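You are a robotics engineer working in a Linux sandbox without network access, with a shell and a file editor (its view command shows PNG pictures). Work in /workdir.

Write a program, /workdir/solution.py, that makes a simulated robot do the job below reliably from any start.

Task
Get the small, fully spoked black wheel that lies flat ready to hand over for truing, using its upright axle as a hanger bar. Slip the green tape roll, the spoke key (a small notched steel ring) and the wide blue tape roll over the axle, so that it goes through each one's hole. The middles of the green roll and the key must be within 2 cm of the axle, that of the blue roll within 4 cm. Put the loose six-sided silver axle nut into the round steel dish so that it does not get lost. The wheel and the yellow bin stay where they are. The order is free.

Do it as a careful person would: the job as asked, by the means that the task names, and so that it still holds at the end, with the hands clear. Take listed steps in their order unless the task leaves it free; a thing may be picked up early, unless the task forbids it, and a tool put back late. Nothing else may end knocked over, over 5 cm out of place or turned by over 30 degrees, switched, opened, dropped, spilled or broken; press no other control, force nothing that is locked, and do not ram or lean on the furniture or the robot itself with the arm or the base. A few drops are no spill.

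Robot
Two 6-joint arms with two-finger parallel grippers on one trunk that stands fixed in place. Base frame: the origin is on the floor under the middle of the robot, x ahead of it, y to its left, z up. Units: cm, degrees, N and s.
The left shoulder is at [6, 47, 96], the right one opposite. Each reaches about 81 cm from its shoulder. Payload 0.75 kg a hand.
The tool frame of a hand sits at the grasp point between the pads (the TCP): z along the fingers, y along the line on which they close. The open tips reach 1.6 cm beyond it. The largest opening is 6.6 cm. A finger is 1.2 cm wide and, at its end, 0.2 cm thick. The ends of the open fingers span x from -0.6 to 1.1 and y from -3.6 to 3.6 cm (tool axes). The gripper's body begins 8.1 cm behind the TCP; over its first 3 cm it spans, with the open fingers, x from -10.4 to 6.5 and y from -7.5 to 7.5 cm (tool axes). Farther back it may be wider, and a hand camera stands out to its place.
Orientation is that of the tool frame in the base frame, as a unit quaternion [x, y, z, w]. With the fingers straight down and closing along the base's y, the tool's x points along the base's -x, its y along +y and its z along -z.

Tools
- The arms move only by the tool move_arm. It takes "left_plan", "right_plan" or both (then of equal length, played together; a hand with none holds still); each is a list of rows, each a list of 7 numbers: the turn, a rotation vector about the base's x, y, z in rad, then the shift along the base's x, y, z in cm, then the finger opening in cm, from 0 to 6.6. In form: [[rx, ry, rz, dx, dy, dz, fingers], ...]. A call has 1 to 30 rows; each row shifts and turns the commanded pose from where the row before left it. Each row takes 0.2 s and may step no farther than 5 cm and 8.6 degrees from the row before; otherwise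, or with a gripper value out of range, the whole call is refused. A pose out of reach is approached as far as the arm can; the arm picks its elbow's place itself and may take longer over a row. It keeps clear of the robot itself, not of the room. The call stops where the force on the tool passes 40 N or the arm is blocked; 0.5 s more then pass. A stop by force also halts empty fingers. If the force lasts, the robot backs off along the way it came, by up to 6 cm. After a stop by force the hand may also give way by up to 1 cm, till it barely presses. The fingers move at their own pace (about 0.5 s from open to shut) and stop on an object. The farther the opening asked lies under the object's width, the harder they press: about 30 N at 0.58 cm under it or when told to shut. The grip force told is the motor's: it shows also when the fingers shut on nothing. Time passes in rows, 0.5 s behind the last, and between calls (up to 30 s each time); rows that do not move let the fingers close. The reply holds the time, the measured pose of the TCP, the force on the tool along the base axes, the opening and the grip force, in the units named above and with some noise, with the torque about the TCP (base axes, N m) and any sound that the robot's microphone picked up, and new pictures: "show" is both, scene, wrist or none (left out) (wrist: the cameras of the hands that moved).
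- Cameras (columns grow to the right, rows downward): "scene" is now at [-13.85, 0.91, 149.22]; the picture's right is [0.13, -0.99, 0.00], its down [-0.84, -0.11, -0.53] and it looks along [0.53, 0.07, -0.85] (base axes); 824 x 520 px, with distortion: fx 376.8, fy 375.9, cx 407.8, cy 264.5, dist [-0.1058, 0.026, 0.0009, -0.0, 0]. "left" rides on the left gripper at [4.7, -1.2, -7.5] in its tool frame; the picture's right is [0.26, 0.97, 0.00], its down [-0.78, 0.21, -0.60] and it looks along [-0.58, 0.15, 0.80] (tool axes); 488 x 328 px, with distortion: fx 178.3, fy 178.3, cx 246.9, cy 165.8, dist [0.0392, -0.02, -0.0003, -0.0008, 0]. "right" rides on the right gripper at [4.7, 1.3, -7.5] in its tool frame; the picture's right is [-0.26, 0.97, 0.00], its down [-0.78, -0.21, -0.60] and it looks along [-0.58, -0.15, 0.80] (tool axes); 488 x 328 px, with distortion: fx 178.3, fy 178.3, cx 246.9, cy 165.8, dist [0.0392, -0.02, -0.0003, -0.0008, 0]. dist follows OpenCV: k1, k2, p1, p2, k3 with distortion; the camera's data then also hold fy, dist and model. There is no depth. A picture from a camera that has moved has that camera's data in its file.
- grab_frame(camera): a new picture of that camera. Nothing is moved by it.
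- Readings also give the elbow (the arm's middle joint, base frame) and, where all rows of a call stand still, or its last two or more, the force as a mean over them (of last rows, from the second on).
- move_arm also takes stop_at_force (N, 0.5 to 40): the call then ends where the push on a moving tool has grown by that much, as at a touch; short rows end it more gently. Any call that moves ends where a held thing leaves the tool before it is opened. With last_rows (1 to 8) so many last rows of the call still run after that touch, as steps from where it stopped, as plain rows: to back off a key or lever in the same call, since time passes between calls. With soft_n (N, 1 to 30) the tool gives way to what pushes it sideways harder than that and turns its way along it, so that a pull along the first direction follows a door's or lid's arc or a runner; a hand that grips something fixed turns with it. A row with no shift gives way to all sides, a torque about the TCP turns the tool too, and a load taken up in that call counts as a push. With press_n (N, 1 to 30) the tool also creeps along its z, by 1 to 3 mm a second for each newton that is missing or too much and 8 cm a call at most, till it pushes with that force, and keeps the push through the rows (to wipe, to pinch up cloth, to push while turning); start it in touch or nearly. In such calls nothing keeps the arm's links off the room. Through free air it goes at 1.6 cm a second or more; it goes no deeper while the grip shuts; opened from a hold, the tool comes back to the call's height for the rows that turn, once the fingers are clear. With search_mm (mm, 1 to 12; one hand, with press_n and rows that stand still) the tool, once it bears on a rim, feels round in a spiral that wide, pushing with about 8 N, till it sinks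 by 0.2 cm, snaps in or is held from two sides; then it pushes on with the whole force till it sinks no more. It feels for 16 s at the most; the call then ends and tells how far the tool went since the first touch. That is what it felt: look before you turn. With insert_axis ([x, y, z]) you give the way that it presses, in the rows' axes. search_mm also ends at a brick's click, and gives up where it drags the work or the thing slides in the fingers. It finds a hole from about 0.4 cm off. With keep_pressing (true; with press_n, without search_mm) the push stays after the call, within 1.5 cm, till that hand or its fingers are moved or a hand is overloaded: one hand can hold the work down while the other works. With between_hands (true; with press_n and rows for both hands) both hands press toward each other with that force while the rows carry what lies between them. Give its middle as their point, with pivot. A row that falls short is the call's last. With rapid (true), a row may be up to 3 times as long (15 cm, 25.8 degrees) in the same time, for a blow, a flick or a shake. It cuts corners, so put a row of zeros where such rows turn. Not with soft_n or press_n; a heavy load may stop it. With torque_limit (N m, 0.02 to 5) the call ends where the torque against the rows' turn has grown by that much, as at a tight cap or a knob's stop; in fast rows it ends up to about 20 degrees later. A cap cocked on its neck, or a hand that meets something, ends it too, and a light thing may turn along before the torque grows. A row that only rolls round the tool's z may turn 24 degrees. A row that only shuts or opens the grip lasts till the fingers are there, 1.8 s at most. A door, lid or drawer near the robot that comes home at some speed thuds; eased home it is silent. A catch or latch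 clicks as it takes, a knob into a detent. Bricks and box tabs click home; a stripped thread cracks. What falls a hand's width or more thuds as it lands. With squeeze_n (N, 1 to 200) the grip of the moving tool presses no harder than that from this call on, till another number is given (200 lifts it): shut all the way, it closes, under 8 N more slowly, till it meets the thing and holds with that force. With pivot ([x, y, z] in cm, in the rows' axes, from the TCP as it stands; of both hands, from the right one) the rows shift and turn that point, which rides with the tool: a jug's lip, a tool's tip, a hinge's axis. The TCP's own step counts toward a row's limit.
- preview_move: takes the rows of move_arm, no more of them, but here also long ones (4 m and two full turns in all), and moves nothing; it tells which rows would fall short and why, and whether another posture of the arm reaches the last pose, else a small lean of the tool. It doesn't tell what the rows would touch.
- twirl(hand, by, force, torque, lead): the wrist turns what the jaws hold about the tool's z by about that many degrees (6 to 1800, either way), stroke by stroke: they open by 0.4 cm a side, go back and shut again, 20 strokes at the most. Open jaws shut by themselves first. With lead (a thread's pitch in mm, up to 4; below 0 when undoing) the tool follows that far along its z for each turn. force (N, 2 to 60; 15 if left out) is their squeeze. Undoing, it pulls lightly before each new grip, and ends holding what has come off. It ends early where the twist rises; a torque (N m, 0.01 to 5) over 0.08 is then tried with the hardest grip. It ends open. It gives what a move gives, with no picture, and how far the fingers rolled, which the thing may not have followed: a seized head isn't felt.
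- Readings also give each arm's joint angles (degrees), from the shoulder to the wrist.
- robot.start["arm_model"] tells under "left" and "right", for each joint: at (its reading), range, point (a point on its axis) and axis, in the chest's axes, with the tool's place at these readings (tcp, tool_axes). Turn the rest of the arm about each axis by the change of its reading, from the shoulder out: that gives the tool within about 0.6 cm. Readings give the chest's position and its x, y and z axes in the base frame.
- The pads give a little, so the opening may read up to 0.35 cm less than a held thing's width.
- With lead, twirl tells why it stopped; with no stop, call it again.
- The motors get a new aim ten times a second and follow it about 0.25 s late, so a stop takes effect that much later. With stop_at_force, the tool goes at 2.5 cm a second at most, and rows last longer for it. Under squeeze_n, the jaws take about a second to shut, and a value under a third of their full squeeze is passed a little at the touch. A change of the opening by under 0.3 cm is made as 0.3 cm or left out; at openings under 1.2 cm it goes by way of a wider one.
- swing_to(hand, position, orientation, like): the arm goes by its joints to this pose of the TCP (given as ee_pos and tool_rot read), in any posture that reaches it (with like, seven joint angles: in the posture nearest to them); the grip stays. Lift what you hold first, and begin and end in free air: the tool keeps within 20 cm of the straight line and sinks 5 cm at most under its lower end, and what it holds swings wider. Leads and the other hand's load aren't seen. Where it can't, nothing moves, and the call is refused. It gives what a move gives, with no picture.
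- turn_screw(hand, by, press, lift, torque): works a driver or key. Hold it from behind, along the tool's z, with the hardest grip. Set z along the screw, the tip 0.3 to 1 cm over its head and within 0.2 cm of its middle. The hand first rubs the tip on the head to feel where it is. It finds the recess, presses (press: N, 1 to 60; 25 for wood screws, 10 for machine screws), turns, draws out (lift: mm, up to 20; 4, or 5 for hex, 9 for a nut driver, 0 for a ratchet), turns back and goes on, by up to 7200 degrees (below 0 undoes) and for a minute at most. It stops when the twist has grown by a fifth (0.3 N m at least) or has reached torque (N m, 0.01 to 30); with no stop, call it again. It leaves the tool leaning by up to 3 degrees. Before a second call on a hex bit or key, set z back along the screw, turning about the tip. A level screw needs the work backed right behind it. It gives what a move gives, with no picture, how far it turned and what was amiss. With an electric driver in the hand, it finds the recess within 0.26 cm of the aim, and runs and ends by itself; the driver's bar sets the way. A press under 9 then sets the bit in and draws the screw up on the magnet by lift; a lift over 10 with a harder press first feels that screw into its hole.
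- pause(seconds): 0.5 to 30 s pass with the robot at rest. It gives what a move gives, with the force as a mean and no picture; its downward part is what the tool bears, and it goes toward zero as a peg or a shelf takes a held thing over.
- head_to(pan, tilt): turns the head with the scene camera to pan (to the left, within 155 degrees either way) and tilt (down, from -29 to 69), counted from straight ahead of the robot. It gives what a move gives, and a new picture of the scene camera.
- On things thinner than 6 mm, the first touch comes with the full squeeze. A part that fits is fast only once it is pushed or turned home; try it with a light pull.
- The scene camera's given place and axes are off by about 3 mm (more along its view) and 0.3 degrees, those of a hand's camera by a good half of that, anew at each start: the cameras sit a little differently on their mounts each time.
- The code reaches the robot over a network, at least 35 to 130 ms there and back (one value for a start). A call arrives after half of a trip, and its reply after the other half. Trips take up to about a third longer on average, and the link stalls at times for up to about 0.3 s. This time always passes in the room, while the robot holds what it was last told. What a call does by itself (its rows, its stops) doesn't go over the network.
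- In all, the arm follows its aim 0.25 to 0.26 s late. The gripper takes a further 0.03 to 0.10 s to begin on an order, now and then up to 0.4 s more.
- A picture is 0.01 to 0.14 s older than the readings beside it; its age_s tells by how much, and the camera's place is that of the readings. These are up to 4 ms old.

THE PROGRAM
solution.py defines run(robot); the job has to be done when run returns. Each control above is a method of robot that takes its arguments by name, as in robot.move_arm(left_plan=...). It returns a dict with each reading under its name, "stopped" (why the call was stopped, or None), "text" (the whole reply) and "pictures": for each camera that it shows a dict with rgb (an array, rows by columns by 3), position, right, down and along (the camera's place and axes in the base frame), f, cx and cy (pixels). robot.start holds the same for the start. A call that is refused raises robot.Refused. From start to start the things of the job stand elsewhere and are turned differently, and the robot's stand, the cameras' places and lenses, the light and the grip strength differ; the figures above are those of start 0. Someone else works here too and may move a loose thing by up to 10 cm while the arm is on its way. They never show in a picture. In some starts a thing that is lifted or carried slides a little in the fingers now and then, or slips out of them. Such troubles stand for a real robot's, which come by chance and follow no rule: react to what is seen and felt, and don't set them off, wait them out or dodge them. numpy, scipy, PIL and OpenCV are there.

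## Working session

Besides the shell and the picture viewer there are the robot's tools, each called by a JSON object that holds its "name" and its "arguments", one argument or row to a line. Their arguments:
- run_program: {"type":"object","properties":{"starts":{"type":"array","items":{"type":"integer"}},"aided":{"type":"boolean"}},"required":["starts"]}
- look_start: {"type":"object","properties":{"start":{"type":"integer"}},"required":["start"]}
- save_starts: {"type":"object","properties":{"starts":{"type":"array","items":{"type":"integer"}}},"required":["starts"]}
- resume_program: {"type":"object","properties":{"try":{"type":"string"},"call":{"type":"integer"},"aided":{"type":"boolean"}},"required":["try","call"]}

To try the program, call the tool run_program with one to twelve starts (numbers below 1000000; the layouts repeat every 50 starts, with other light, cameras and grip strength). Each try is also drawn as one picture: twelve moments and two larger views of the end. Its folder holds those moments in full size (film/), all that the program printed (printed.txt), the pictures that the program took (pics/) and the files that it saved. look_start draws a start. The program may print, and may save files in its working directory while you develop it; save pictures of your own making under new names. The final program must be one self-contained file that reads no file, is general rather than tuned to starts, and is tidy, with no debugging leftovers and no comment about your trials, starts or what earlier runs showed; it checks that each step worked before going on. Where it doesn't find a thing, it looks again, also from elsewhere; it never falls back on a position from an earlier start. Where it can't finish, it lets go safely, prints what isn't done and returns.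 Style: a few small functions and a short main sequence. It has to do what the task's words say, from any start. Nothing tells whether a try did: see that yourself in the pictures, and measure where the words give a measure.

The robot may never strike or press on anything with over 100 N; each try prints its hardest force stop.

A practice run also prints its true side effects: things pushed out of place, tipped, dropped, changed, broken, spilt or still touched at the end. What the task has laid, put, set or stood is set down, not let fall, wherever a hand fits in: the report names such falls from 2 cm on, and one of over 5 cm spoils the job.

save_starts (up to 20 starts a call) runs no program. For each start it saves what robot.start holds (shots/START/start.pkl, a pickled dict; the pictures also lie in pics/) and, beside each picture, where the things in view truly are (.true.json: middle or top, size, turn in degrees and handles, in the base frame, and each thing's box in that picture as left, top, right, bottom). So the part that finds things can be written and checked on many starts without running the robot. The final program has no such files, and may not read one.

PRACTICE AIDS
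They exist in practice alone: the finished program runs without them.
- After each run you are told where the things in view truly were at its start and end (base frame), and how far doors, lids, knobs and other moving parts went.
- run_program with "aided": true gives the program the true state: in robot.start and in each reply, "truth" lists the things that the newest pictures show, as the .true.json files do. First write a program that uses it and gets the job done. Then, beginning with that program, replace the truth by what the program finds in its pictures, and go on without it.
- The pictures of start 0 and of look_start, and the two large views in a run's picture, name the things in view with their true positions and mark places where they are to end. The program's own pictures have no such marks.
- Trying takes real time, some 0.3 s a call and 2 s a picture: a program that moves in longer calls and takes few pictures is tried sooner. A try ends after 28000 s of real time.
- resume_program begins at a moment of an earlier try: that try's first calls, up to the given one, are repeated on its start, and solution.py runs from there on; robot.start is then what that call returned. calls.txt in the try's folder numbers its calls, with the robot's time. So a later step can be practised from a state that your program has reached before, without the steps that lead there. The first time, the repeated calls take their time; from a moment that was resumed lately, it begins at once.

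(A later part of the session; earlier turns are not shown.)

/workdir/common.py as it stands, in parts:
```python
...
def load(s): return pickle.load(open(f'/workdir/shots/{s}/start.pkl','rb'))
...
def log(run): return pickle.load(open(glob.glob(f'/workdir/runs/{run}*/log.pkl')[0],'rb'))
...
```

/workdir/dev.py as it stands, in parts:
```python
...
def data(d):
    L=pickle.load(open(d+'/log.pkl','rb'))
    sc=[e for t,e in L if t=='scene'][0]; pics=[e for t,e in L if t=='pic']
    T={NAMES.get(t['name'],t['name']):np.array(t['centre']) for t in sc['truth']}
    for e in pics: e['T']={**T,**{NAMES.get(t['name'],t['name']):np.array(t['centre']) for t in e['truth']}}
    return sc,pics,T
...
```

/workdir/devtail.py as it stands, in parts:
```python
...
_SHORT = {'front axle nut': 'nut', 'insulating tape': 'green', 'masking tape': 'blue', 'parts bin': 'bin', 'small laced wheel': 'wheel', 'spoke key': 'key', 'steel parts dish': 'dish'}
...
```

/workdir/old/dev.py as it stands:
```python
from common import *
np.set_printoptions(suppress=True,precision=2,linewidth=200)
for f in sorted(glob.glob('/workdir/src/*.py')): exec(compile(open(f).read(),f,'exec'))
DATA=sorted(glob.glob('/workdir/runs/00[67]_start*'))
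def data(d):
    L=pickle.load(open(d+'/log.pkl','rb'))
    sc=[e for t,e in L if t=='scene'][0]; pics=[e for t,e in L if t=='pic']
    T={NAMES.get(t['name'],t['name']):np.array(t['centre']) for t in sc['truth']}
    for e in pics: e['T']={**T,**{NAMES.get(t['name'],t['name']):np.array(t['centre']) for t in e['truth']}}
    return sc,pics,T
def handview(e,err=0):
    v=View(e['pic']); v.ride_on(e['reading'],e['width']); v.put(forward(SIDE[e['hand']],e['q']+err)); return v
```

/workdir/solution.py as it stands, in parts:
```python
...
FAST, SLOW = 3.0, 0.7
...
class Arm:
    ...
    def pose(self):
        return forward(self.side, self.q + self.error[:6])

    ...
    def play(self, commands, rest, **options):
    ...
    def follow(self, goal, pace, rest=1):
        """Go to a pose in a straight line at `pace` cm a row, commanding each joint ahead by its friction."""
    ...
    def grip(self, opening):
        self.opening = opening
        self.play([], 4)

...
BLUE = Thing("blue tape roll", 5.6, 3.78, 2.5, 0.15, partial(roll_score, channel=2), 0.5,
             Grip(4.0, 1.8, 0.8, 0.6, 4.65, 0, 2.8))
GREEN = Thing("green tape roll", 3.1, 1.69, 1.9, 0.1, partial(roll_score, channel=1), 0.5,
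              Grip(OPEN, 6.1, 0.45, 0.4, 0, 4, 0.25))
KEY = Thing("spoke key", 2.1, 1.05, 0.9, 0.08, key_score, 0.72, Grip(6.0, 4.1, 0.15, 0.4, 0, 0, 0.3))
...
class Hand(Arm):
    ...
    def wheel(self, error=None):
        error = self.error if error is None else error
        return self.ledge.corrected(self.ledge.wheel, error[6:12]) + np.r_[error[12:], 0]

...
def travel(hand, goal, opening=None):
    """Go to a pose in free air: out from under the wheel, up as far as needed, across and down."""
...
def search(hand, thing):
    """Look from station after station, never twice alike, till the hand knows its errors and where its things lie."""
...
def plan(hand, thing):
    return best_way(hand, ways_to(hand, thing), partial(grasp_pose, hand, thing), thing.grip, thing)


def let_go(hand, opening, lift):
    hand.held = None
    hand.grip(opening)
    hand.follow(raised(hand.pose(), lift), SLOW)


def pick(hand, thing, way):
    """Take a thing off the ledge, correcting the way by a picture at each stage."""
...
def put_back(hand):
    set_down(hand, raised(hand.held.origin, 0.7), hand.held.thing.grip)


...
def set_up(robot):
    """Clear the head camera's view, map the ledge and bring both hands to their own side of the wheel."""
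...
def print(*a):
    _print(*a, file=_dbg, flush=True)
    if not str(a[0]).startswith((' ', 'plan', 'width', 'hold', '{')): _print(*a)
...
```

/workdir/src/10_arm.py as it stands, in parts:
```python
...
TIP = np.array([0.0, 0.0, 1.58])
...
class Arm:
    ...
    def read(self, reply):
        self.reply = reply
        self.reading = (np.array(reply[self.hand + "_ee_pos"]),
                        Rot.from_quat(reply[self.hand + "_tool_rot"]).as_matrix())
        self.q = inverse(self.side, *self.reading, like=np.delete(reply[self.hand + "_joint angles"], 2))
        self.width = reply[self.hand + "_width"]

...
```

```bash
cd /workdir && cut -c1-250 runs/014_start86/dbg.txt | head -100; head -c 1500 runs/014_start86/calls.txt
```

```text
  look 0 r t=15 tcp-W [ -1.71 -37.3   96.85] w 6.6 F 6 ledge (82, 77, 0.91, 0.04) rim None {'blue': [0.1, -47.6, 80.5], 'green': [-8.2, -30.0, 79.9], 'key': [6.8, -23.1, 78.9]}
       true W [45.  0.] {'green': ([-8.3, -30.2, 78.9], 0, 54.0), 'key': ([6.9, -23.2, 78.4], 0, 40.0), 'blue': ([0.0, -48.0, 79.2], 0, -90.0)}
  look 1 r t=22 tcp-W [ -3.64 -10.8  105.13] w 6.6 F 13 ledge (24, 24, 0.6, 0.03) rim 70 {'green': [-8.3, -29.9, 79.9]}
       true W [45.  0.] {'green': ([-8.3, -30.2, 78.9], 0, 54.0), 'key': ([6.9, -23.2, 78.4], 0, 40.0), 'blue': ([0.0, -48.0, 79.2], 0, -90.0)}
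  look 2 r t=27 tcp-W [ -5.95 -28.91  89.96] w 6.6 F 7 ledge (59, 53, 0.28, 0.04) rim None {'green': [-8.4, -30.1, 79.9], 'key': [6.8, -23.2, 78.9]}
       true W [45.  0.] {'green': ([-8.3, -30.2, 78.9], 0, 54.0), 'key': ([6.9, -23.2, 78.4], 0, 40.0), 'blue': ([0.0, -48.0, 79.2], 0, -90.0)}
plan blue tape roll (np.int64(50), 37, 4.65) 2.83 [0.  0.  2.8]
  look 3 r t=33 tcp-W [ -3.76 -45.2   86.19] w 6.6 F 7 ledge (75, 70, 0.07, 0.04) rim None {'blue': [-0.0, -47.9, 80.5], 'green': [-8.3, -30.1, 79.9]}
       true W [45.  0.] {'green': ([-8.3, -30.2, 78.9], 0, 54.0), 'key': ([6.9, -23.2, 78.4], 0, 40.0), 'blue': ([0.0, -48.0, 79.2], 0, -90.0)}
  look 4 r t=36 tcp-W [ -3.81 -45.24  84.28] w 4.0 F 6 ledge (58, 51, 0.05, 0.04) rim None {'blue': [-0.0, -47.9, 80.5], 'green': [-8.3, -30.1, 79.9]}
       true W [45.  0.] {'green': ([-8.3, -30.2, 78.9], 0, 54.0), 'key': ([6.9, -23.2, 78.4], 0, 40.0), 'blue': ([0.0, -48.0, 79.2], 0, -90.0)}
  look 5 r t=39 tcp-W [ -3.76 -45.17  82.83] w 4.0 F 6 ledge (44, 40, 0.05, 0.04) rim None {'blue': [0.0, -47.9, 80.5], 'green': [-8.3, -30.1, 79.9]}
       true W [45.  0.] {'green': ([-8.3, -30.2, 78.9], 0, 54.0), 'key': ([6.9, -23.2, 78.4], 0, 40.0), 'blue': ([0.0, -48.0, 79.2], 0, -90.0)}
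  look 6 r t=41 tcp-W [ -3.93 -45.16  82.65] w 4.0 F 2 ledge (43, 37, 0.04, 0.04) rim None {'blue': [0.0, -47.9, 80.5], 'green': [-8.3, -30.1, 79.9]}
       true W [45.  0.] {'green': ([-8.3, -30.2, 78.9], 0, 54.0), 'key': ([6.9, -23.2, 78.4], 0, 40.0), 'blue': ([0.0, -48.0, 79.2], 0, -90.0)}
width 1.73 [ 0.07  0.   -0.01]
  !! call 27 stopped in row 10 (right hand): the held thing left the tool; the commanded pose is now the measured one | ['heard: thud']
again: right arm stopped: stopped in row 10 (right hand): the held thing left the tool; the commanded pose is now the measured one
  look 7 r t=59 tcp-W [ -0.98  -0.16 106.2 ] w 6.6 F 23 ledge (0, 0, 0) rim 107 {}
       true W [45.  0.] {'green': ([-8.3, -30.2, 78.9], 0, 54.0), 'key': ([6.9, -23.2, 78.4], 0, 40.0), 'blue': ([4.5, -47.9, 79.2], 0, -64.0)}
hold: hangs blue tape roll [-1.3   5.03  5.36] 0.09
  look 8 r t=62 tcp-W [ -2.05  -1.88 108.33] w 6.6 F 20 ledge (0, 0, 0) rim 103 {}
       true W [45.  0.] {'green': ([-8.3, -30.2, 78.9], 0, 54.0), 'key': ([6.9, -23.2, 78.4], 0, 40.0), 'blue': ([4.5, -47.9, 79.2], 0, -64.0)}
hold: hangs blue tape roll [-2.92  5.01  5.36] 0.07
  look 9 r t=68 tcp-W [ -2.25 -37.17  97.39] w 6.6 F 7 ledge (76, 73, 0.07, 0.03) rim None {'blue': [4.4, -47.8, 80.5], 'green': [-8.4, -30.2, 79.9], 'key': [6.8, -23.2, 78.9]}
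       true W [45.  0.] {'green': ([-8.3, -30.2, 78.9], 0, 54.0), 'key': ([6.9, -23.2, 78.4], 0, 40.0), 'blue': ([4.5, -47.9, 79.2], 0, -64.0)}
plan blue tape roll (np.int64(50), 37, 4.65) 2.84 [0.  0.  2.8]
  look 10 r t=74 tcp-W [  0.25 -45.12  86.25] w 6.6 F 5 ledge (61, 57, 0.05, 0.03) rim None {'blue': [4.4, -47.9, 80.5], 'green': [-8.4, -30.2, 79.9]}
       true W [45.  0.] {'green': ([-8.3, -30.2, 78.9], 0, 54.0), 'key': ([6.9, -23.2, 78.4], 0, 40.0), 'blue': ([4.5, -47.9, 79.2], 0, -64.0)}
  look 11 r t=77 tcp-W [  0.59 -45.2   84.62] w 4.0 F 11 ledge (47, 39, 0.05, 0.03) rim None {'blue': [4.4, -47.9, 80.5], 'green': [-8.4, -30.2, 79.9]}
       true W [45.  0.] {'green': ([-8.3, -30.2, 78.9], 0, 54.0), 'key': ([6.9, -23.2, 78.4], 0, 40.0), 'blue': ([4.5, -47.9, 79.2], 0, -64.0)}
  look 12 r t=80 tcp-W [  0.78 -45.17  83.16] w 4.0 F 7 ledge (40, 37, 0.05, 0.03) rim None {'blue': [4.5, -47.9, 80.5], 'green': [-8.4, -30.2, 79.9]}
       true W [45.  0.] {'green': ([-8.3, -30.2, 78.9], 0, 54.0), 'key': ([6.9, -23.2, 78.4], 0, 40.0), 'blue': ([4.5, -47.9, 79.2], 0, -64.0)}
  look 13 r t=82 tcp-W [  0.47 -45.07  82.79] w 4.0 F 6 ledge (39, 33, 0.03, 0.04) rim None {'blue': [4.5, -47.9, 80.5], 'green': [-8.4, -30.2, 79.9]}
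       true W [45.  0.] {'green': ([-8.3, -30.2, 78.9], 0, 54.0), 'key': ([6.9, -23.2, 78.4], 0, 40.0), 'blue': ([4.5, -47.9, 79.2], 0, -64.0)}
width 1.84 [-0.01  0.08  0.04]
  look 14 r t=96 tcp-W [ -4.55   0.81 105.19] w 1.79 F 9 ledge (0, 0, 0) rim 44 {}
       held est [  0.09  -0.11 104.36]
       true W [45.  0.] {'green': ([-8.3, -30.2, 78.9], 0, 54.0), 'key': ([6.9, -23.2, 78.4], 0, 40.0), 'blue': ([-0.1, -0.1, 104.4], 2, -40.0)}
hold 0.94 (array([-0.09, -0.18, -0.1 ]), array([-0.03, -0.01,  1.  ]))
  look 15 r t=99 tcp-W [ -4.38   0.87 102.82] w 1.79 F 4 ledge (0, 0, 0) rim 43 {}
       held est [  0.09  -0.12 102.01]
       true W [45.  0.] {'green': ([-8.3, -30.2, 78.9], 0, 54.0), 'key': ([6.9, -23.2, 78.4], 0, 40.0), 'blue': ([0.1, 0.0, 102.0], 2, -40.0)}
hold 0.94 (array([0.  , 0.02, 0.01]), array([-0.03, -0.  ,  1.  ]))
hold at rest [ 0.13  0.03 -0.43]
  look 16 r t=105 tcp-W [-4.29  1.05 97.96] w 1.79 F 6 ledge (0, 0, 0) rim 24 {}
       held est [ 0.18  0.03 97.12]
       true W [45.  0.] {'green': ([-8.3, -30.2, 78.9], 0, 54.0), 'key': ([6.9, -23.2, 78.4], 0, 40.0), 'blue': ([0.1, 0.1, 97.1], 2, -40.0)}
hold 0.93 (array([ 0.03, -0.02, -0.03]), array([-0.02, -0.01,  1.  ]))
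  look 17 r t=113 tcp-W [ -0.94   0.06 106.17] w 6.58 F 15 ledge (0, 0, 0) rim 101 {}
       true W [45.  0.] {'green': ([-8.3, -30.2, 78.9], 0, 54.0), 'key': ([6.9, -23.2, 78.4], 0, 40.0), 'blue': ([0.1, 0.1, 96.9], 0, -40.0)}
hold: hangs blue tape roll [0.04 0.11 5.36] 0.93
plan green tape roll (np.int64(70), 37, 0) 3.32 [-1.37 -3.76  0.25]
  look 18 r t=120 tcp-W [-10.28 -34.57  86.49] w 6.58 F 6 ledge (56, 52, 0.11, 0.02) rim None {'green': [-8.4, -30.2, 79.9]}
       true W [45.  0.] {'green': ([-8.3, -30.2, 78.9], 0, 54.0), 'key': ([6.9, -23.2, 78.4], 0, 40.0), 'blue': ([0.1, 0.1, 96.9], 0, -40.0)}
  look 19 r t=123 tcp-W [ -9.81 -34.44  82.01] w 6.58 F 8 ledge (35, 34, 0.05, 0.03) rim None {'green': [-8.4, -30.2, 79.9]}
       true W [45.  0.] {'green': ([-8.3, -30.2, 78.9], 0, 54.0), 'key': ([6.9, -23.2, 78.4], 0, 40.0), 'blue': ([0.1, 0.1, 96.9], 0, -40.0)}
  look 20 r t=126 tcp-W [-10.09 -34.49  80.23] w 6.58 F 5 ledge (23, 23, 0.04, 0.04) rim None {'green': [-8.4, -30.2, 79.9]}
       true W [45.  0.] {'green': ([-8.3, -30.2, 78.9], 0, 54.0), 'key': ([6.9, -23.2, 78.4], 0, 40.0), 'blue': ([0.1, 0.1, 96.9], 0, -40.0)}
  look 21 r t=134 tcp-W [ -8.71 -30.8   79.83] w 6.58 F 9 ledge (24, 24, 0.03, 0.03) rim None {'green': [-8.4, -30.2, 79.9]}
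       true W [45.  0.] {'green': ([-8.3, -30.2, 78.9], 0, 54.0), 'key': ([6.9, -23.2, 78.4], 0, 40.0), 'blue': ([0.1, 0.1, 96.9], 0, -40.0)}
width 5.88 [-0.17  0.06 -0.03]
  !! call 81 stopped in row 10 (right hand): the held thing left the tool; the commanded pose is now the measured one | ['heard: thud']
again: right arm stopped: stopped in row 10 (right hand): the held thing left the tool; the commanded pose is now the measured one
  look 22 r t=151 tcp-W [ -0.85   0.18 105.71] w 6.56 F 19 ledge (0, 0, 0) rim 106 {}
       true W [45.  0.] {'green': ([10.9, -13.1, 79.2], 176, 5.0), 'key': ([6.9, -23.2, 78.4], 0, 40.0), 'blue': ([0.1, 0.1, 96.9], 0, -40.0)}
hold: hangs green tape roll [-5.   -5.    6.01] 0.0
  look 23 r t=154 tcp-W [ -1.99  -1.83 108.4 ] w 6.56 F 17 ledge (0, 0, 0) rim 100 {}
       true W [45.  0.] {'green': ([10.9, -13.1, 79.2], 176, 5.0), 'key': ([6.9, -23.2, 78.4], 0, 40.0), 'blue': ([0.1, 0.1, 96.9], 0, -40.0)}
hold: hangs green tape roll [-5.   -5.    6.01] 0.0
  look 24 r t=160 tcp-W [ -4.26 -38.37  97.68] w 6.56 F 5 ledge (81, 77, 0.08, 0.03) rim None {'key': [6.8, -23.2, 78.9]}
       true W [45.  0.] {'green': ([10.9, -13.1, 79.2], 176, 5.0), 'key': ([6.9, -23.2, 78.4], 0, 40.0), 'blue': ([0.1, 0.1, 96.9], 0, -40.0)}
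  look 25 r t=166 tcp-W [ -2.31 -11.4  105.19] w 6.56 F 13 ledge (26, 26, 0.1, 0.03) rim 74 {}
       true W [45.  0.] {'green': ([10.9, -13.1, 79.2], 176, 5.0), 'key': ([6.9, -23.2, 78.4], 0, 40.0), 'blue': ([0.1, 0.1, 96.9], 0, -40.0)}
  look 26 r t=172 tcp-W [ -6.4  -27.19  90.57] w 6.56 F 6 ledge (54, 49, 0.12, 0.03) rim None {'key': [6.9, -23.1, 78.9]}
       true W [45.  0.] {'green': ([10.9, -13.1, 79.2], 176, 5.0), 'key': ([6.9, -23.2, 78.4], 0, 40.0), 'blue': ([0.1, 0.1, 96.9], 0, -40.0)}
  look 27 r t=177 tcp-W [  5.5  -46.66  93.26] w 6.56 F 14 ledge (100, 96, 0.08, 0.03) rim None {'key': [6.8, -23.1, 78.9]}
       true W [45.  0.] {'green': ([10.9, -13.1, 79.2], 176, 5.0), 'key': ([6.9, -23.2, 78.4], 0, 40.0), 'blue': ([0.1, 0.1, 96.9], 0, -40.0)}
  look 28 r t=182 tcp-W [  9.47 -24.69  89.66] w 6.56 F 5 ledge (27, 25, 0.05, 0.03) rim None {'key': [6.9, -23.1, 78.9], 'green': [10.8, -12.8, 79.9]}
       true W [45.  0.] {'green': ([10.9, -13.1, 79.2], 176, 5.0), 'key': ([6.9, -23.2, 78.4], 0, 40.0), 'blue': ([0.1, 0.1, 96.9], 0, -40.0)}
plan green tape roll (np.int64(50), 51, 0) -0.63 [-10.93 -13.02   0.25]
again: there is no room for the hand at the green tape roll
  look 29 r t=190 tcp-W [ -1.     0.15 105.95] w 6.56 F 15 ledge (0, 0, 0) rim 105 {}
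       true W [45.  0.] {'green': ([10.9, -13.1, 79.2], 176, 5.0), 'key': ([6.9, -23.2, 78.4], 0, 40.0), 'blue': ([0.1, 0.1, 96.9], 0, -40.0)}
hold: hangs green tape roll [-5.   -5.    6.01] 0.0
  look 30 r t=193 tcp-W [ -2.05  -1.64 108.19] w 6.56 F 22 ledge (0, 0, 0) rim 102 {}
       true W [45.  0.] {'green': ([10.9, -13.1, 79.2], 176, 5.0), 'key': ([6.9, -23.2, 78.4], 0, 40.0), 'blue': ([0.1, 0.1, 96.9], 0, -40.0)}
hold: hangs green tape roll [-5.   -5.    6.01] 0.0
  look 31 r t=199 tcp-W [ -4.2  -37.73  97.49] w 6.56 F 6 ledge (78, 72, 0.06, 0.02) rim None {'key': [6.8, -23.2, 78.9]}
       true W [45.  0.] {'green': ([10.9, -13.1, 79.2], 176, 5.0), 'key': ([6.9, -23.2, 78.4], 0, 40.0), 'blue': ([0.1, 0.1, 96.9], 0, -40.0)}
  look 32 r t=205 tcp-W [ -2.67 -11.65 104.89] w 6.56 F 14 ledge (25, 23, 0.07, 0.03) rim 69 {}
       true W [45.  0.] {'green': ([10.9, -13.1, 79.2], 176, 5.0), 'key': ([6.9, -23.2, 78.4], 0, 40.0), 'blue': ([0.1, 0.1, 96.9], 0, -40.0)}
  look 33 r t=210 tcp-W [ -6.15 -27.28  90.23] w 6.56 F 5 ledge (55, 49, 0.1, 0.03) rim None {'key': [6.9, -23.1, 78.9]}
       true W [45.  0.] {'green': ([10.9, -13.1, 79.2], 176, 5.0), 'key': ([6.9, -23.2, 78.4], 0, 40.0), 'blue': ([0.1, 0.1, 96.9], 0, -40.0)}
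  look 34 r t=215 tcp-W [  4.91 -46.31  92.97] w 6.56 F 14 ledge (102, 92, 0.05, 0.03) rim None {'key': [6.9, -23.1, 78.9]}
       true W [45.  0.] {'green': ([10.9, -13.1, 79.2], 176, 5.0), 'key': ([6.9, -23.2, 78.4], 0, 40.0), 'blue': ([0.1, 0.1, 96.9], 0, -40.0)}
  look 35 r t=220 tcp-W [  9.32 -25.41  89.56] w 6.56 F 6 ledge (29, 28, 0.03, 0.03) rim None {'key': [6.9, -23.1, 78.9], 'green': [10.8, -12.8, 79.9]}
       true W [45.  0.] {'green': ([10.9, -13.1, 79.2], 176, 5.0), 'key': ([6.9, -23.2, 78.4], 0, 40.0), 'blue': ([0.1, 0.1, 96.9], 0, -40.0)}
plan green tape roll (np.int64(50), 51, 0) -0.66 [-10.93 -13.02   0.25]
again: there is no room for the hand at the green tape roll
1 3.0 s move_arm
2 5.6 s move_arm
3 6.8 s head_to
4 9.5 s swing_to
5 11.9 s swing_to
6 12.9 s move_arm
7 14.5 s move_arm
8 15.3 s move_arm
9 18.1 s move_arm
10 20.7 s move_arm
11 21.5 s move_arm
12 24.5 s move_arm
13 26.5 s move_arm
14 27.3 s move_arm
15 31.0 s move_arm
16 32.2 s move_arm
17 33.1 s move_arm
18 35.1 s move_arm
19 35.9 s move_arm
20 38.0 s move_arm
21 38.8 s move_arm
22 40.5 s move_arm
23 41.3 s move_arm
24 44.0 s move_arm
25 45.6 s move_arm
26 46.8 s move_arm
27 49.8 s move_arm
28 51.4 s move_arm
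29 53.0 s move_arm
30 57.1 s move_arm
31 58.1 s move_arm
32 58.9 s move_arm
33 60.3 s move_arm
34 61.5 s move_arm
35 62.4 s move_arm
36 66.0 s move_arm
37 67.6 s move_arm
38 68.4 s move_arm
39 71.2 s move_arm
40 72.8 s move_arm
41 73.7 s move_arm
42 75.9 s move_arm
43 76.7 s move_arm
44 79.1 s move_arm
45 79.9 s move_arm
46 81.4 s move_arm
47 82.2 s move_arm
48 84.8 s move_arm
49 86.4 s move_arm
50 87.6 s move_arm
51 90.2 s move_arm
52 94.2 s move_arm
53 95.3 s move_arm
54 96.1 s move_arm
55 98.1 s move_arm
56 98.9 s move_arm
57 100.4 s move_arm
58 104.2 s move_arm
59 105.0 s move_arm
60 107.0 s move_arm
61 110.2 s move_arm
62 111.9 s move_arm
63 112.7 s move_arm
64 116.7 s move_arm
65 118.9 s move_arm
66 119.7 s move_arm
67 122.3 s move_arm
68 123.1 s move_arm
69 125.5 s move_arm
70 126.3 s move_arm
71 128.0 s move_arm
72 129.0 s move_arm
73 130.1 s move_arm
74 131.1 s move_arm
75 133.5 s move_arm
76 134.3 s move_arm
77 135.8 s move_arm
78 137.4 s move_arm
79 138.7 s
```

```bash
cd /workdir && cat > x5.py <<'E'
import numpy as np
from scipy.spatial.transform import Rotation as Rot
np.set_printoptions(suppress=True,precision=2,linewidth=200)
def run(robot):
    def rep(o,tag):
        p=np.array(o['right_ee_pos']); R=Rot.from_quat(o['right_tool_rot']).as_matrix()
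        T=[t for t in o.get('truth',[]) if t['name'] in ('masking tape','insulating tape','spoke key')]
        T=sorted(T,key=lambda t:np.linalg.norm(np.array(t['centre'])-p))[:1]
        print(tag,'t',o['time_s'],'z',p[2],'w',o['right_width'],'f',o['right_finger_force'],[(t['name'][:5],np.array(t['centre'])-p,t['tilt'],t['yaw']) for t in T],o['stopped'])
    rep(robot.move_arm(right_plan=[[0]*7],show='wrist'),'start')
    for i in range(12):
        o=robot.move_arm(right_plan=[[0,0,0,0,0,2,0]],show='wrist'); rep(o,'up')
        if o['stopped']: return
    for i in range(14):
        o=robot.move_arm(right_plan=[[0,0,0,0,1.5*(-1)**(i//3),0,0]],show='wrist'); rep(o,'side')
        if o['stopped']: return
E
cp x5.py solution.py; sed -n 20,30p runs/014_start86/calls.txt; sed -n 80,85p runs/014_start19/calls.txt;  sed -n 151,157p runs/014_start19/calls.txt; ls runs/014_start19
```

```text
20 38.0 s move_arm
21 38.8 s move_arm
22 40.5 s move_arm
23 41.3 s move_arm
24 44.0 s move_arm
25 45.6 s move_arm
26 46.8 s move_arm
27 49.8 s move_arm
28 51.4 s move_arm
29 53.0 s move_arm
30 57.1 s move_arm
80 137.8 s move_arm
81 139.4 s move_arm
82 140.9 s move_arm
83 142.1 s move_arm
84 144.2 s move_arm
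85 146.0 s move_arm
151 248.6 s move_arm
152 249.6 s move_arm
153 251.1 s move_arm
154 252.3 s move_arm
155 254.9 s move_arm
156 257.4 s move_arm
157 259.2 s move_arm
calls.txt
dbg.txt
film
film.png
log.pkl
pics
printed.txt
solution.py
```

{"name": "resume_program", "arguments": {
  "try": "014_start86",
  "call": 26,
  "aided": true
}}

```text
start 86: the program ran to its end; ended at 69 s after 27 calls; force stops 0; side effects: masking tape is still touched; picture: runs/015_start86/film.png
truly, at the start (base frame, cm): front axle nut middle [44.0, 16.1, 78.4], turned 156.0 degrees; steel parts dish middle [44.8, 26.7, 80.1], turned -88.0 degrees; insulating tape middle [36.7, -30.2, 78.9], turned 54.0 degrees; small laced wheel middle [45.0, 0.0, 92.8], turned -90.0 degrees; spoke key middle [51.9, -23.2, 78.4], turned 40.0 degrees; masking tape middle [45.0, -48.0, 79.2], turned -90.0 degrees; parts bin middle [45.0, 0.0, 84.2], turned -90.0 degrees
truly, at the end (base frame, cm): front axle nut middle [44.0, 16.1, 78.4], turned 156.0 degrees; steel parts dish middle [44.8, 26.7, 80.1], turned -88.0 degrees; insulating tape middle [36.7, -30.2, 78.9], turned 54.0 degrees; small laced wheel middle [45.0, 0.0, 92.8], turned -90.0 degrees; spoke key middle [51.9, -23.2, 78.4], turned 40.0 degrees; masking tape middle [45.3, -44.0, 100.5], turned -83.0 degrees; reflector bag middle [63.3, -36.4, 81.1], turned -90.0 degrees; spanner middle [43.0, -65.0, 78.4], turned -8.0 degrees; sponge middle [37.0, -77.0, 79.6]
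start t 47.6 z 79.98 w 1.73 f 32.6 [('maski', array([ 3.96, -2.67, -0.58]), 0, -94.0)] None
up t 48.4 z 81.78 w 1.73 f 33.1 [('maski', array([ 3.95, -2.64, -0.58]), 0, -94.0)] None
up t 49.2 z 83.61 w 1.73 f 32.8 [('maski', array([ 3.9 , -2.63, -0.61]), 0, -94.0)] None
up t 50.1 z 85.6 w 1.73 f 33.3 [('maski', array([ 3.83, -2.58, -0.7 ]), 1, -94.0)] None
up t 50.9 z 87.63 w 1.73 f 32.7 [('maski', array([ 3.81, -2.57, -0.73]), 1, -94.0)] None
up t 51.7 z 89.63 w 1.73 f 33.8 [('maski', array([ 3.78, -2.63, -0.73]), 1, -94.0)] None
up t 52.5 z 91.7 w 1.73 f 32.6 [('maski', array([ 3.73, -2.56, -0.7 ]), 1, -94.0)] None
up t 53.4 z 93.79 w 1.73 f 32.8 [('maski', array([ 3.77, -2.57, -0.79]), 1, -93.0)] None
up t 54.2 z 95.61 w 2.24 f 1.0 [('maski', array([ 4.48, -0.87, -2.81]), 35, -76.0)] None
up t 55.0 z 97.61 w 1.58 f 32.8 [('maski', array([ 4.09, -1.22, -3.81]), 22, -83.0)] None
up t 55.8 z 99.5 w 1.58 f 32.5 [('maski', array([ 4.02, -1.27, -3.8 ]), 22, -83.0)] None
up t 56.7 z 101.55 w 1.58 f 33.2 [('maski', array([ 4.05, -1.33, -3.75]), 22, -83.0)] None
up t 57.5 z 103.6 w 1.58 f 32.8 [('maski', array([ 4.07, -1.3 , -3.8 ]), 22, -83.0)] None
side t 58.3 z 103.93 w 1.58 f 33.1 [('maski', array([ 3.99, -1.33, -3.83]), 22, -83.0)] None
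side t 59.1 z 104.03 w 1.58 f 33.1 [('maski', array([ 4.04, -1.31, -3.83]), 22, -83.0)] None
side t 59.9 z 104.04 w 1.58 f 33.1 [('maski', array([ 4.05, -1.41, -3.84]), 22, -83.0)] None
side t 60.8 z 104.02 w 1.58 f 33.4 [('maski', array([ 4.06, -1.36, -3.82]), 21, -83.0)] None
side t 61.6 z 104.06 w 1.58 f 33.1 [('maski', array([ 4.09, -1.31, -3.76]), 21, -83.0)] None
side t 62.4 z 104.34 w 1.58 f 32.8 [('maski', array([ 4.06, -1.29, -3.74]), 21, -83.0)] None
side t 63.2 z 104.38 w 1.58 f 33.0 [('maski', array([ 4.07, -1.28, -3.78]), 21, -83.0)] None
side t 64.0 z 104.07 w 1.58 f 33.3 [('maski', array([ 4.05, -1.38, -3.77]), 22, -83.0)] None
side t 64.8 z 104.08 w 1.58 f 32.9 [('maski', array([ 3.97, -1.39, -3.78]), 21, -83.0)] None
side t 65.7 z 104.08 w 1.58 f 33.2 [('maski', array([ 4.05, -1.39, -3.78]), 21, -83.0)] None
side t 66.5 z 104.14 w 1.58 f 32.7 [('maski', array([ 4.06, -1.37, -3.74]), 21, -83.0)] None
side t 67.3 z 104.48 w 1.58 f 32.8 [('maski', array([ 4.05, -1.33, -3.68]), 21, -83.0)] None
side t 68.1 z 104.51 w 1.58 f 32.8 [('maski', array([ 4.06, -1.37, -3.71]), 21, -83.0)] None
side t 69.0 z 104.3 w 1.58 f 32.8 [('maski', array([ 4.04, -1.41, -3.8 ]), 21, -83.0)] None
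```

{"name": "resume_program", "arguments": {
  "try": "014_start19",
  "call": 83,
  "aided": true
}}

```text
start 19: the program ran to its end; ended at 146 s after 5 calls; force stops 0; side effects: spoke key was dropped, not set down; spoke key was let fall 6 cm into its place; picture: runs/016_start19/film.png
truly, at the start (base frame, cm): front axle nut middle [42.4, 19.2, 78.4], turned 88.0 degrees; steel parts dish middle [47.8, 34.1, 80.1], turned -23.0 degrees; insulating tape middle [40.9, -39.7, 78.9], turned 80.0 degrees; small laced wheel middle [45.0, -5.0, 92.8], turned -90.0 degrees; spoke key middle [52.8, -46.7, 78.4], turned -2.0 degrees; masking tape middle [45.0, -56.3, 79.2], turned -90.0 degrees; parts bin middle [45.0, -5.0, 84.2], turned -90.0 degrees
truly, at the end (base frame, cm): 
start t 142.8 z 79.86 w 3.94 f 32.3 [('spoke', array([ 0.13, -0.16, -1.06]), 0, -2.0)] None
up t 143.6 z 81.62 w 3.94 f 32.4 [('spoke', array([ 0.16, -0.12, -1.02]), 0, -2.0)] None
up t 144.4 z 83.35 w 3.94 f 32.5 [('spoke', array([ 0.27, -0.08, -1.05]), 1, -2.0)] None
up t 145.2 z 85.47 w 4.02 f 0.0 [('spoke', array([ 0.26,  0.  , -5.57]), 2, -11.0)] None
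up t 146.3 z 85.99 w 0.0 f 22.8 [] stopped in row 1 (right hand): the held thing left the tool; the commanded pose is now the measured one
```

```bash
cd /workdir && python3 - <<'E'
from dev import *
N={'blue tape roll':'blue','green tape roll':'green','spoke key':'key','axle nut':'nut'}
for d in sorted(glob.glob('runs/009*')+glob.glob('runs/01[0124]*')):
    L=pickle.load(open(d+'/log.pkl','rb'))[1]; out=[]; prev=None
    for i,e in enumerate(L):
        if e['held'] and e['held'][0] in N:
            n=N[e['held'][0]]; t=e['truth'].get(n)
            if not t: continue
            rel=np.array(t['centre'])-e['pose'][0]
            if prev is None or prev[0]!=n or prev[2]!=i-1:
                b=L[i-1]; tb=b['truth'].get(n)
                exp={'blue':1.25-.8,'green':.95-.45,'key':.45-.15,'nut':.45-.15}[n]+(e['pose'][1]@TIP)[2]
                dz=rel[2]-exp
            else: dz=rel[2]-prev[1][2]
            if abs(dz)>.33 or t['tilt']>8: out.append(f"{n}@{i} dz={dz:.2f} tilt={t['tilt']} w={e['width']}")
            prev=(n,rel,i)
    txt=open(d+'/printed.txt').read()
    print(d[5:],out,[l[l.index('row'):][:7] for l in txt.splitlines() if 'left the tool' in l])
E
grep -n -B3 -A3 "left the tool" runs/011_start2/dbg.txt runs/011_start6/dbg.txt runs/012_start13/dbg.txt | grep -v true | cut -c1-200
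```

```text
009_start1 ['nut@36 dz=-0.17 tilt=17 w=1.34', 'nut@37 dz=0.03 tilt=17 w=1.34'] []
009_start4 ['nut@36 dz=-0.08 tilt=17 w=1.24', 'nut@37 dz=-0.02 tilt=17 w=1.21'] []
010_start1 ['green@7 dz=-0.44 tilt=1 w=5.98'] []
010_start4 [] []
011_start0 [] []
011_start2 ['nut@46 dz=-0.15 tilt=10 w=1.22'] ['row 4 (']
011_start3 ['nut@31 dz=-0.09 tilt=10 w=1.24'] []
011_start5 ['nut@31 dz=0.03 tilt=14 w=1.22'] []
011_start6 [] ['row 4 (']
011_start7 ['green@14 dz=-1.52 tilt=1 w=5.86'] []
011_start8 ['nut@38 dz=0.08 tilt=11 w=1.24'] []
011_start9 ['nut@34 dz=0.00 tilt=12 w=1.23'] []
012_start10 ['key@23 dz=-0.60 tilt=0 w=3.91', 'nut@35 dz=-0.03 tilt=12 w=1.39'] []
012_start13 [] ['row 4 (']
012_start16 ['green@15 dz=-0.37 tilt=3 w=5.92', 'key@23 dz=-0.37 tilt=0 w=3.92', 'nut@34 dz=-0.20 tilt=22 w=1.39'] []
012_start17 ['blue@9 dz=-0.59 tilt=7 w=1.87', 'blue@12 dz=0.44 tilt=8 w=1.85', 'nut@38 dz=0.10 tilt=12 w=1.22'] []
012_start18 ['nut@41 dz=-0.02 tilt=20 w=1.37'] []
012_start21 [] []
012_start22 ['nut@34 dz=-0.10 tilt=12 w=1.25'] []
012_start24 [] []
012_start27 [] []
012_start28 ['nut@34 dz=-0.18 tilt=22 w=1.22'] []
012_start30 ['green@17 dz=-0.41 tilt=0 w=6.08', 'key@25 dz=-0.61 tilt=0 w=4.06', 'nut@37 dz=-0.02 tilt=12 w=1.21'] []
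012_start36 [] []
014_start11 ['key@31 dz=-0.07 tilt=178 w=4.07', 'key@32 dz=-0.05 tilt=178 w=4.07', 'key@33 dz=0.13 tilt=170 w=4.07', 'key@34 dz=-0.02 tilt=168 w=4.07', 'key@35 dz=0.05 tilt=169 w=4.07', 'key@36 dz=-0.05 tilt=173 w=4.07', 'nut@49 dz=-0.02 tilt=11 w=1.39'] []
014_start12 ['nut@38 dz=0.02 tilt=13 w=1.25'] []
014_start14 ['blue@7 dz=-0.17 tilt=9 w=1.83', 'blue@9 dz=0.09 tilt=9 w=1.83'] []
014_start15 ['blue@8 dz=-0.14 tilt=9 w=1.84', 'blue@9 dz=0.08 tilt=9 w=1.84', 'blue@10 dz=-0.04 tilt=10 w=1.84', 'nut@38 dz=-0.06 tilt=12 w=1.22'] []
014_start19 ['nut@248 dz=-0.45 tilt=4 w=1.2', 'nut@249 dz=0.22 tilt=19 w=1.2'] ['row 6 (', 'row 4 (', 'row 8 (']
014_start20 ['blue@8 dz=-0.42 tilt=11 w=1.83', 'blue@9 dz=0.03 tilt=11 w=1.83', 'blue@10 dz=0.03 tilt=10 w=1.82', 'nut@38 dz=-0.02 tilt=20 w=1.36'] []
014_start23 [] []
014_start25 [] []
014_start26 ['nut@46 dz=-0.05 tilt=10 w=1.22'] []
014_start29 ['nut@39 dz=-0.11 tilt=13 w=1.23'] []
014_start74 ['nut@52 dz=0.03 tilt=21 w=1.22'] []
014_start86 ['nut@150 dz=-0.03 tilt=21 w=1.39', 'nut@151 dz=0.00 tilt=21 w=1.39'] ['row 10 ', 'row 10 ']
runs/011_start2/dbg.txt-24-  look 10 r t=53 tcp-W [-11.88 -42.28  82.82] w 4.0 F 9 ledge (11, 11, 0.05, 0.03) rim None {'blue': [-7.8, -44.2, 80.4]}
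runs/011_start2/dbg.txt-26-width 1.76 [ 0.08 -0.01  0.05]
runs/011_start2/dbg.txt:27:  !! call 36 stopped in row 4 (right hand): the held thing left the tool; the commanded pose is now the measured one | []
runs/011_start2/dbg.txt:28:again: right arm stopped: stopped in row 4 (right hand): the held thing left the tool; the commanded pose is now the measured one
runs/011_start2/dbg.txt-29-  look 11 r t=67 tcp-W [ -2.95 -38.19  97.23] w 6.58 F 12 ledge (68, 59, 0.08, 0.05) rim None {'blue': [-7.5, -44.0, 80.5], 'green': [-6.1, -13.7, 79.9], 'key': [7.0, -21.1,
runs/011_start2/dbg.txt-31-plan blue tape roll (np.int64(60), 37, 4.65) 4.38 [0.  0.  2.8]
--
runs/011_start6/dbg.txt-64-  look 23 r t=149 tcp-W [  5.99 -12.1   79.49] w 6.01 F 17 ledge (0, 0, 0) rim None {'key': [6.2, -11.4, 78.9]}
runs/011_start6/dbg.txt-66-width 4.05 [0.11 0.11 0.13]
runs/011_start6/dbg.txt:67:  !! call 89 stopped in row 4 (right hand): the held thing left the tool; the commanded pose is now the measured one | []
runs/011_start6/dbg.txt:68:again: right arm stopped: stopped in row 4 (right hand): the held thing left the tool; the commanded pose is now the measured one
runs/011_start6/dbg.txt-69-  look 24 r t=168 tcp-W [ -2.96 -37.83  97.87] w 6.58 F 5 ledge (78, 72, 0.12, 0.03) rim None {'key': [3.1, -24.8, 78.9]}
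runs/011_start6/dbg.txt-71-plan spoke key (np.int64(60), 37, 0) 2.95 [-0.5  -0.87  0.3 ]
--
runs/012_start13/dbg.txt-72-  look 24 r t=140 tcp-W [  3.98 -15.95  79.66] w 6.01 F 12 ledge (0, 0, 0) rim None {'key': [4.2, -15.3, 78.9]}
runs/012_start13/dbg.txt-74-width 3.96 [-0.    0.05  0.04]
runs/012_start13/dbg.txt:75:  !! call 87 stopped in row 4 (right hand): the held thing left the tool; the commanded pose is now the measured one | []
runs/012_start13/dbg.txt:76:again: right arm stopped: stopped in row 4 (right hand): the held thing left the tool; the commanded pose is now the measured one
runs/012_start13/dbg.txt-77-  look 25 r t=158 tcp-W [ -2.88 -38.15  97.65] w 6.56 F 4 ledge (72, 70, 0.17, 0.04) rim None {'key': [-0.5, -25.3, 78.9]}
runs/012_start13/dbg.txt-79-plan spoke key (np.int64(65), 37, 0) 3.02 [0.  0.  0.3]
```

```bash
cd /workdir
cat > x6.py <<'E'


def rel(hand, name):
    hand.play([], 1, show="wrist")
    t = [t for t in hand.reply["truth"] if _SHORT.get(t["name"]) == name]
    p, R = hand.pose()
    return (np.array(t[0]["centre"]) - p, t[0]["tilt"]) if t else (np.full(3, np.nan), 0)


def run(robot):
    left, hand = set_up(robot)
    for thing, name in [(KEY, "key"), (GREEN, "green"), (BLUE, "blue")] * 4:
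        out = []
        try:
            if hand.held:
                let_go(hand, hand.held.thing.grip.opening, hand.held.thing.grip.lift)
            search(hand, thing)
            pick(hand, thing, plan(hand, thing)[0])
            r0, _ = rel(hand, name)
            p, R = hand.pose()
            hand.follow((p + [0, 0, 3.2], R), SLOW)
            for k in range(5):
                hand.follow((p + [0, -18 * (k % 2 == 0), 3.2], R), FAST)
                r, tilt = rel(hand, name)
                out.append(f"{r[2] - r0[2]:.2f}/{tilt}")
            hand.follow((p + [0, 0, 3.2], R), FAST)
            put_back(hand)
        except Trouble as t:
            out.append(str(t)[18:75])
        print("cycle", name, *out)
E
cat src/*.py x6.py devtail.py > solution.py
```

```text
(no output)
```

{"name": "run_program", "arguments": {
  "starts": [19,86,7,30],
  "aided": true
}}

```text
start 19: the program ran to its end; ended at 637 s after 432 calls; force stops 0; side effects: none; picture: runs/017_start19/film.png
truly, at the start (base frame, cm): front axle nut middle [42.4, 19.2, 78.4], turned 88.0 degrees; steel parts dish middle [47.8, 34.1, 80.1], turned -23.0 degrees; insulating tape middle [40.9, -39.7, 78.9], turned 80.0 degrees; small laced wheel middle [45.0, -5.0, 92.8], turned -90.0 degrees; spoke key middle [52.8, -46.7, 78.4], turned -2.0 degrees; masking tape middle [45.0, -56.3, 79.2], turned -90.0 degrees; parts bin middle [45.0, -5.0, 84.2], turned -90.0 degrees
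truly, at the end (base frame, cm): front axle nut middle [42.4, 19.2, 78.4], turned 88.0 degrees; steel parts dish middle [47.8, 34.1, 80.1], turned -23.0 degrees; insulating tape middle [42.1, -39.5, 78.9], turned 70.0 degrees; small laced wheel middle [45.0, -5.0, 92.8], turned -90.0 degrees; spoke key middle [54.8, -40.9, 78.4], turned -9.0 degrees; masking tape middle [44.7, -56.1, 79.2], turned -83.0 degrees; spanner middle [43.0, -70.0, 78.4], turned -8.0 degrees; reflector bag middle [63.2, -41.4, 81.1], turned -90.0 degrees; sponge middle [37.0, -82.0, 79.6]; black wrapped seat post middle [79.0, -58.2, 79.8], turned -90.0 degrees; black wrapped seat post middle [80.4, -55.7, 79.8], turned -90.0 degrees; wrapped seat post middle [83.3, -46.1, 79.6], turned -90.0 degrees
cycle key 0.05/0 0.03/0 -0.00/0 -0.09/3 -0.05/3
cycle green 0.02/0 -0.00/0 0.03/0 -0.03/0 0.01/0
cycle blue -0.06/1 -0.05/1 -0.08/1 0.04/1 -0.14/1
cycle key ot where it was
cycle green 0.00/0 0.07/1 0.03/1 0.09/0 0.03/0
cycle blue -0.09/1 0.07/4 0.03/4 0.13/6 -0.02/6
cycle key -0.05/0 -0.01/0 0.01/0 -0.04/0 0.06/0
cycle green -0.00/0 -0.02/1 0.03/1 0.01/1 0.02/1
cycle blue -0.15/0 0.08/3 -0.05/3 0.01/3 -0.12/3
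cycle key 0.11/0 0.02/0 0.09/0 0.10/0 0.08/0
cycle green -0.00/1 -0.01/1 0.04/1 0.00/1 -0.01/1
cycle blue -0.11/0 0.05/0 -0.11/0 0.13/3 0.00/4

start 86: the program ran to its end; ended at 680 s after 427 calls; force stops 1, the hardest at 41 N; side effects: empty bin was pushed out of place; empty bin was to be left alone; spoke key was let fall 5 cm into its place; picture: runs/017_start86/film.png
truly, at the start (base frame, cm): front axle nut middle [44.0, 16.1, 78.4], turned 156.0 degrees; steel parts dish middle [44.8, 26.7, 80.1], turned -88.0 degrees; insulating tape middle [36.7, -30.2, 78.9], turned 54.0 degrees; small laced wheel middle [45.0, 0.0, 92.8], turned -90.0 degrees; spoke key middle [51.9, -23.2, 78.4], turned 40.0 degrees; masking tape middle [45.0, -48.0, 79.2], turned -90.0 degrees; parts bin middle [45.0, 0.0, 84.2], turned -90.0 degrees
truly, at the end (base frame, cm): 
cycle key ot where it was
cycle green 0.03/1 -0.10/4 -0.15/4 -0.04/4 -0.24/7
cycle blue  stopped in row 7 (right hand): the held thing left the t
cycle key 0.01/0 -0.08/1 -0.15/2 -0.11/1 -0.14/2
cycle green 0.00/1 0.03/1 0.06/1 0.09/1 -0.02/1
cycle blue -0.08/3 -0.06/3 -0.04/3 -0.05/3 0.00/2
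cycle key  stopped in row 1 (right hand): the force on the tool pas
cycle green nan/0 nan/0 nan/0 nan/0 nan/0
cycle blue  stopped in row 6 (right hand): the held thing left the t
cycle key  stopped in row 6 (right hand): the held thing left the t
cycle green nan/0 nan/0 nan/0 nan/0 nan/0
cycle blue nan/0 nan/0 nan/0 nan/0 nan/0

start 7: the program ran to its end; ended at 730 s after 472 calls; force stops 0; side effects: none; picture: runs/017_start7/film.png
truly, at the start (base frame, cm): front axle nut middle [54.7, 49.2, 78.4], turned -178.0 degrees; steel parts dish middle [43.7, 68.7, 80.1], turned 104.0 degrees; insulating tape middle [36.0, -15.8, 78.9], turned -141.0 degrees; small laced wheel middle [45.0, 0.0, 92.8], turned -90.0 degrees; spoke key middle [52.4, -17.4, 78.4], turned 42.0 degrees; masking tape middle [40.6, -31.7, 79.2], turned 38.0 degrees; parts bin middle [45.0, 0.0, 84.2], turned -90.0 degrees
truly, at the end (base frame, cm): front axle nut middle [54.7, 49.2, 78.4], turned -178.0 degrees; steel parts dish middle [43.7, 68.7, 80.1], turned 104.0 degrees; insulating tape middle [36.1, -15.6, 78.9], turned -126.0 degrees; small laced wheel middle [44.8, 1.3, 92.8], turned -88.0 degrees; spoke key middle [52.7, -17.5, 78.4], turned 44.0 degrees; masking tape middle [43.1, -37.1, 79.2], turned 62.0 degrees; reflector bag middle [63.3, -36.4, 81.1], turned -90.0 degrees; spanner middle [43.0, -65.0, 78.4], turned -8.0 degrees; parts bin middle [45.0, 0.0, 84.3], turned -90.0 degrees; sponge middle [37.0, -77.0, 79.6]; black wrapped seat post middle [79.0, -53.2, 79.8], turned -90.0 degrees; black wrapped seat post middle [80.4, -50.7, 79.8], turned -90.0 degrees; wrapped seat post middle [83.3, -41.0, 79.6], turned -90.0 degrees
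cycle key -0.03/1 -0.00/0 -0.27/4 -0.44/7 -0.33/7
cycle green -0.86/1 -1.08/0 -0.94/1 -1.09/1 -0.90/1
cycle blue -0.08/0 -0.03/0 -0.06/4 -0.02/4 -0.18/6
cycle key 0.03/1 -0.07/1 -0.06/1 -0.04/1 -0.01/1
cycle green -0.10/0 -0.18/1 -0.06/1 -0.25/3 -0.17/7
cycle blue -0.00/0 -0.05/1 0.02/0 0.06/0 -0.05/1
cycle key 0.04/0 0.04/1 0.09/0 0.02/1 0.02/0
cycle green -0.19/3 -0.28/3 -0.12/3 -0.69/5 -0.50/5
cycle blue 0.08/0 -0.06/6 -0.05/6 0.04/6 -0.01/6
cycle key 0.06/1 0.07/1 0.05/1 0.01/1 0.11/1
cycle green 0.13/0 -0.01/1 0.09/0 -0.02/0 -0.07/3
cycle blue -0.05/0 -0.01/0 0.06/1 0.12/4 0.05/4

start 30: the program ran to its end; ended at 437 s after 280 calls; force stops 0; side effects: none; picture: runs/017_start30/film.png
truly, at the start (base frame, cm): front axle nut middle [55.4, 33.3, 78.4], turned 53.0 degrees; steel parts dish middle [45.8, 59.9, 80.1], turned -135.0 degrees; insulating tape middle [38.2, -20.1, 78.9], turned 119.0 degrees; small laced wheel middle [50.0, -5.0, 92.8], turned -90.0 degrees; spoke key middle [60.2, -16.8, 78.4], turned -92.0 degrees; masking tape middle [49.3, -42.7, 79.2], turned -82.0 degrees; parts bin middle [50.0, -5.0, 84.2], turned -90.0 degrees
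truly, at the end (base frame, cm): front axle nut middle [55.4, 33.3, 78.4], turned 53.0 degrees; steel parts dish middle [45.8, 59.9, 80.1], turned -135.0 degrees; insulating tape middle [45.2, -22.0, 78.9], turned 111.0 degrees; small laced wheel middle [50.4, -4.2, 92.8], turned -90.0 degrees; spoke key middle [60.2, -16.8, 78.4], turned -92.0 degrees; masking tape middle [48.7, -43.3, 79.2], turned -88.0 degrees; reflector bag middle [68.2, -41.4, 81.1], turned -90.0 degrees; spanner middle [48.0, -70.0, 78.4], turned -8.0 degrees; parts bin middle [50.0, -5.0, 84.3], turned -90.0 degrees; sponge middle [42.0, -82.0, 79.6]; black wrapped seat post middle [84.0, -58.2, 79.8], turned -90.0 degrees; black wrapped seat post middle [85.4, -55.7, 79.8], turned -90.0 degrees; wrapped seat post middle [88.3, -46.1, 79.6], turned -90.0 degrees; green parts bag middle [88.7, -38.0, 81.1], turned -90.0 degrees
cycle key or the hand at the spoke key
cycle green 0.00/0 0.02/0 -0.03/0 -0.01/0 0.01/1
cycle blue -0.02/1 -0.05/1 -0.01/0 0.00/0 0.01/0
cycle key or the hand at the spoke key
cycle green l is not where it was
cycle blue -0.02/1 -0.03/1 -0.04/1 0.01/1 0.01/0
cycle key or the hand at the spoke key
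cycle green -0.02/1 0.02/1 -0.01/0 -0.08/1 -0.04/0
cycle blue -0.07/1 0.08/1 -0.04/1 0.04/1 0.01/1
cycle key or the hand at the spoke key
cycle green 0.04/0 -0.06/0 0.00/0 0.02/0 0.03/0
cycle blue -0.08/2 0.01/2 0.02/2 0.04/2 0.02/2
```

```bash
cd /workdir && cat > x6.py <<'E'


def rel(hand, name):
    hand.play([], 1, show="wrist")
    t = [t for t in hand.reply["truth"] if _SHORT.get(t["name"]) == name]
    p, R = hand.pose()
    return (np.array(t[0]["centre"]) - p, t[0]["tilt"]) if t else (np.full(3, np.nan), 0)


def run(robot):
    left, hand = set_up(robot)
    for thing, name in [(KEY, "key"), (GREEN, "green"), (BLUE, "blue")] * 4:
        out = []
        try:
            if hand.held:
                let_go(hand, hand.held.thing.grip.opening, hand.held.thing.grip.lift)
            search(hand, thing)
            pick(hand, thing, plan(hand, thing)[0])
            r0, _ = rel(hand, name)
            p, R = hand.pose()
            for k in range(5):
                travel(hand, (np.r_[hand.wheel()[:2] + [-2, -34 - 16 * (k % 2)], 90], R))
                r, tilt = rel(hand, name)
                out.append(f"{r[2] - r0[2]:.2f}/{tilt}")
            put_back(hand)
        except Trouble as t:
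            out.append(str(t)[18:75] + f" z={hand.pose()[0][2]:.1f}")
            if "sight" in str(t): del hand.places[thing]
        except KeyError:
            continue
        print("cycle", name, *out)
E
cat src/*.py x6.py devtail.py > solution.py
```

```text
(no output)
```

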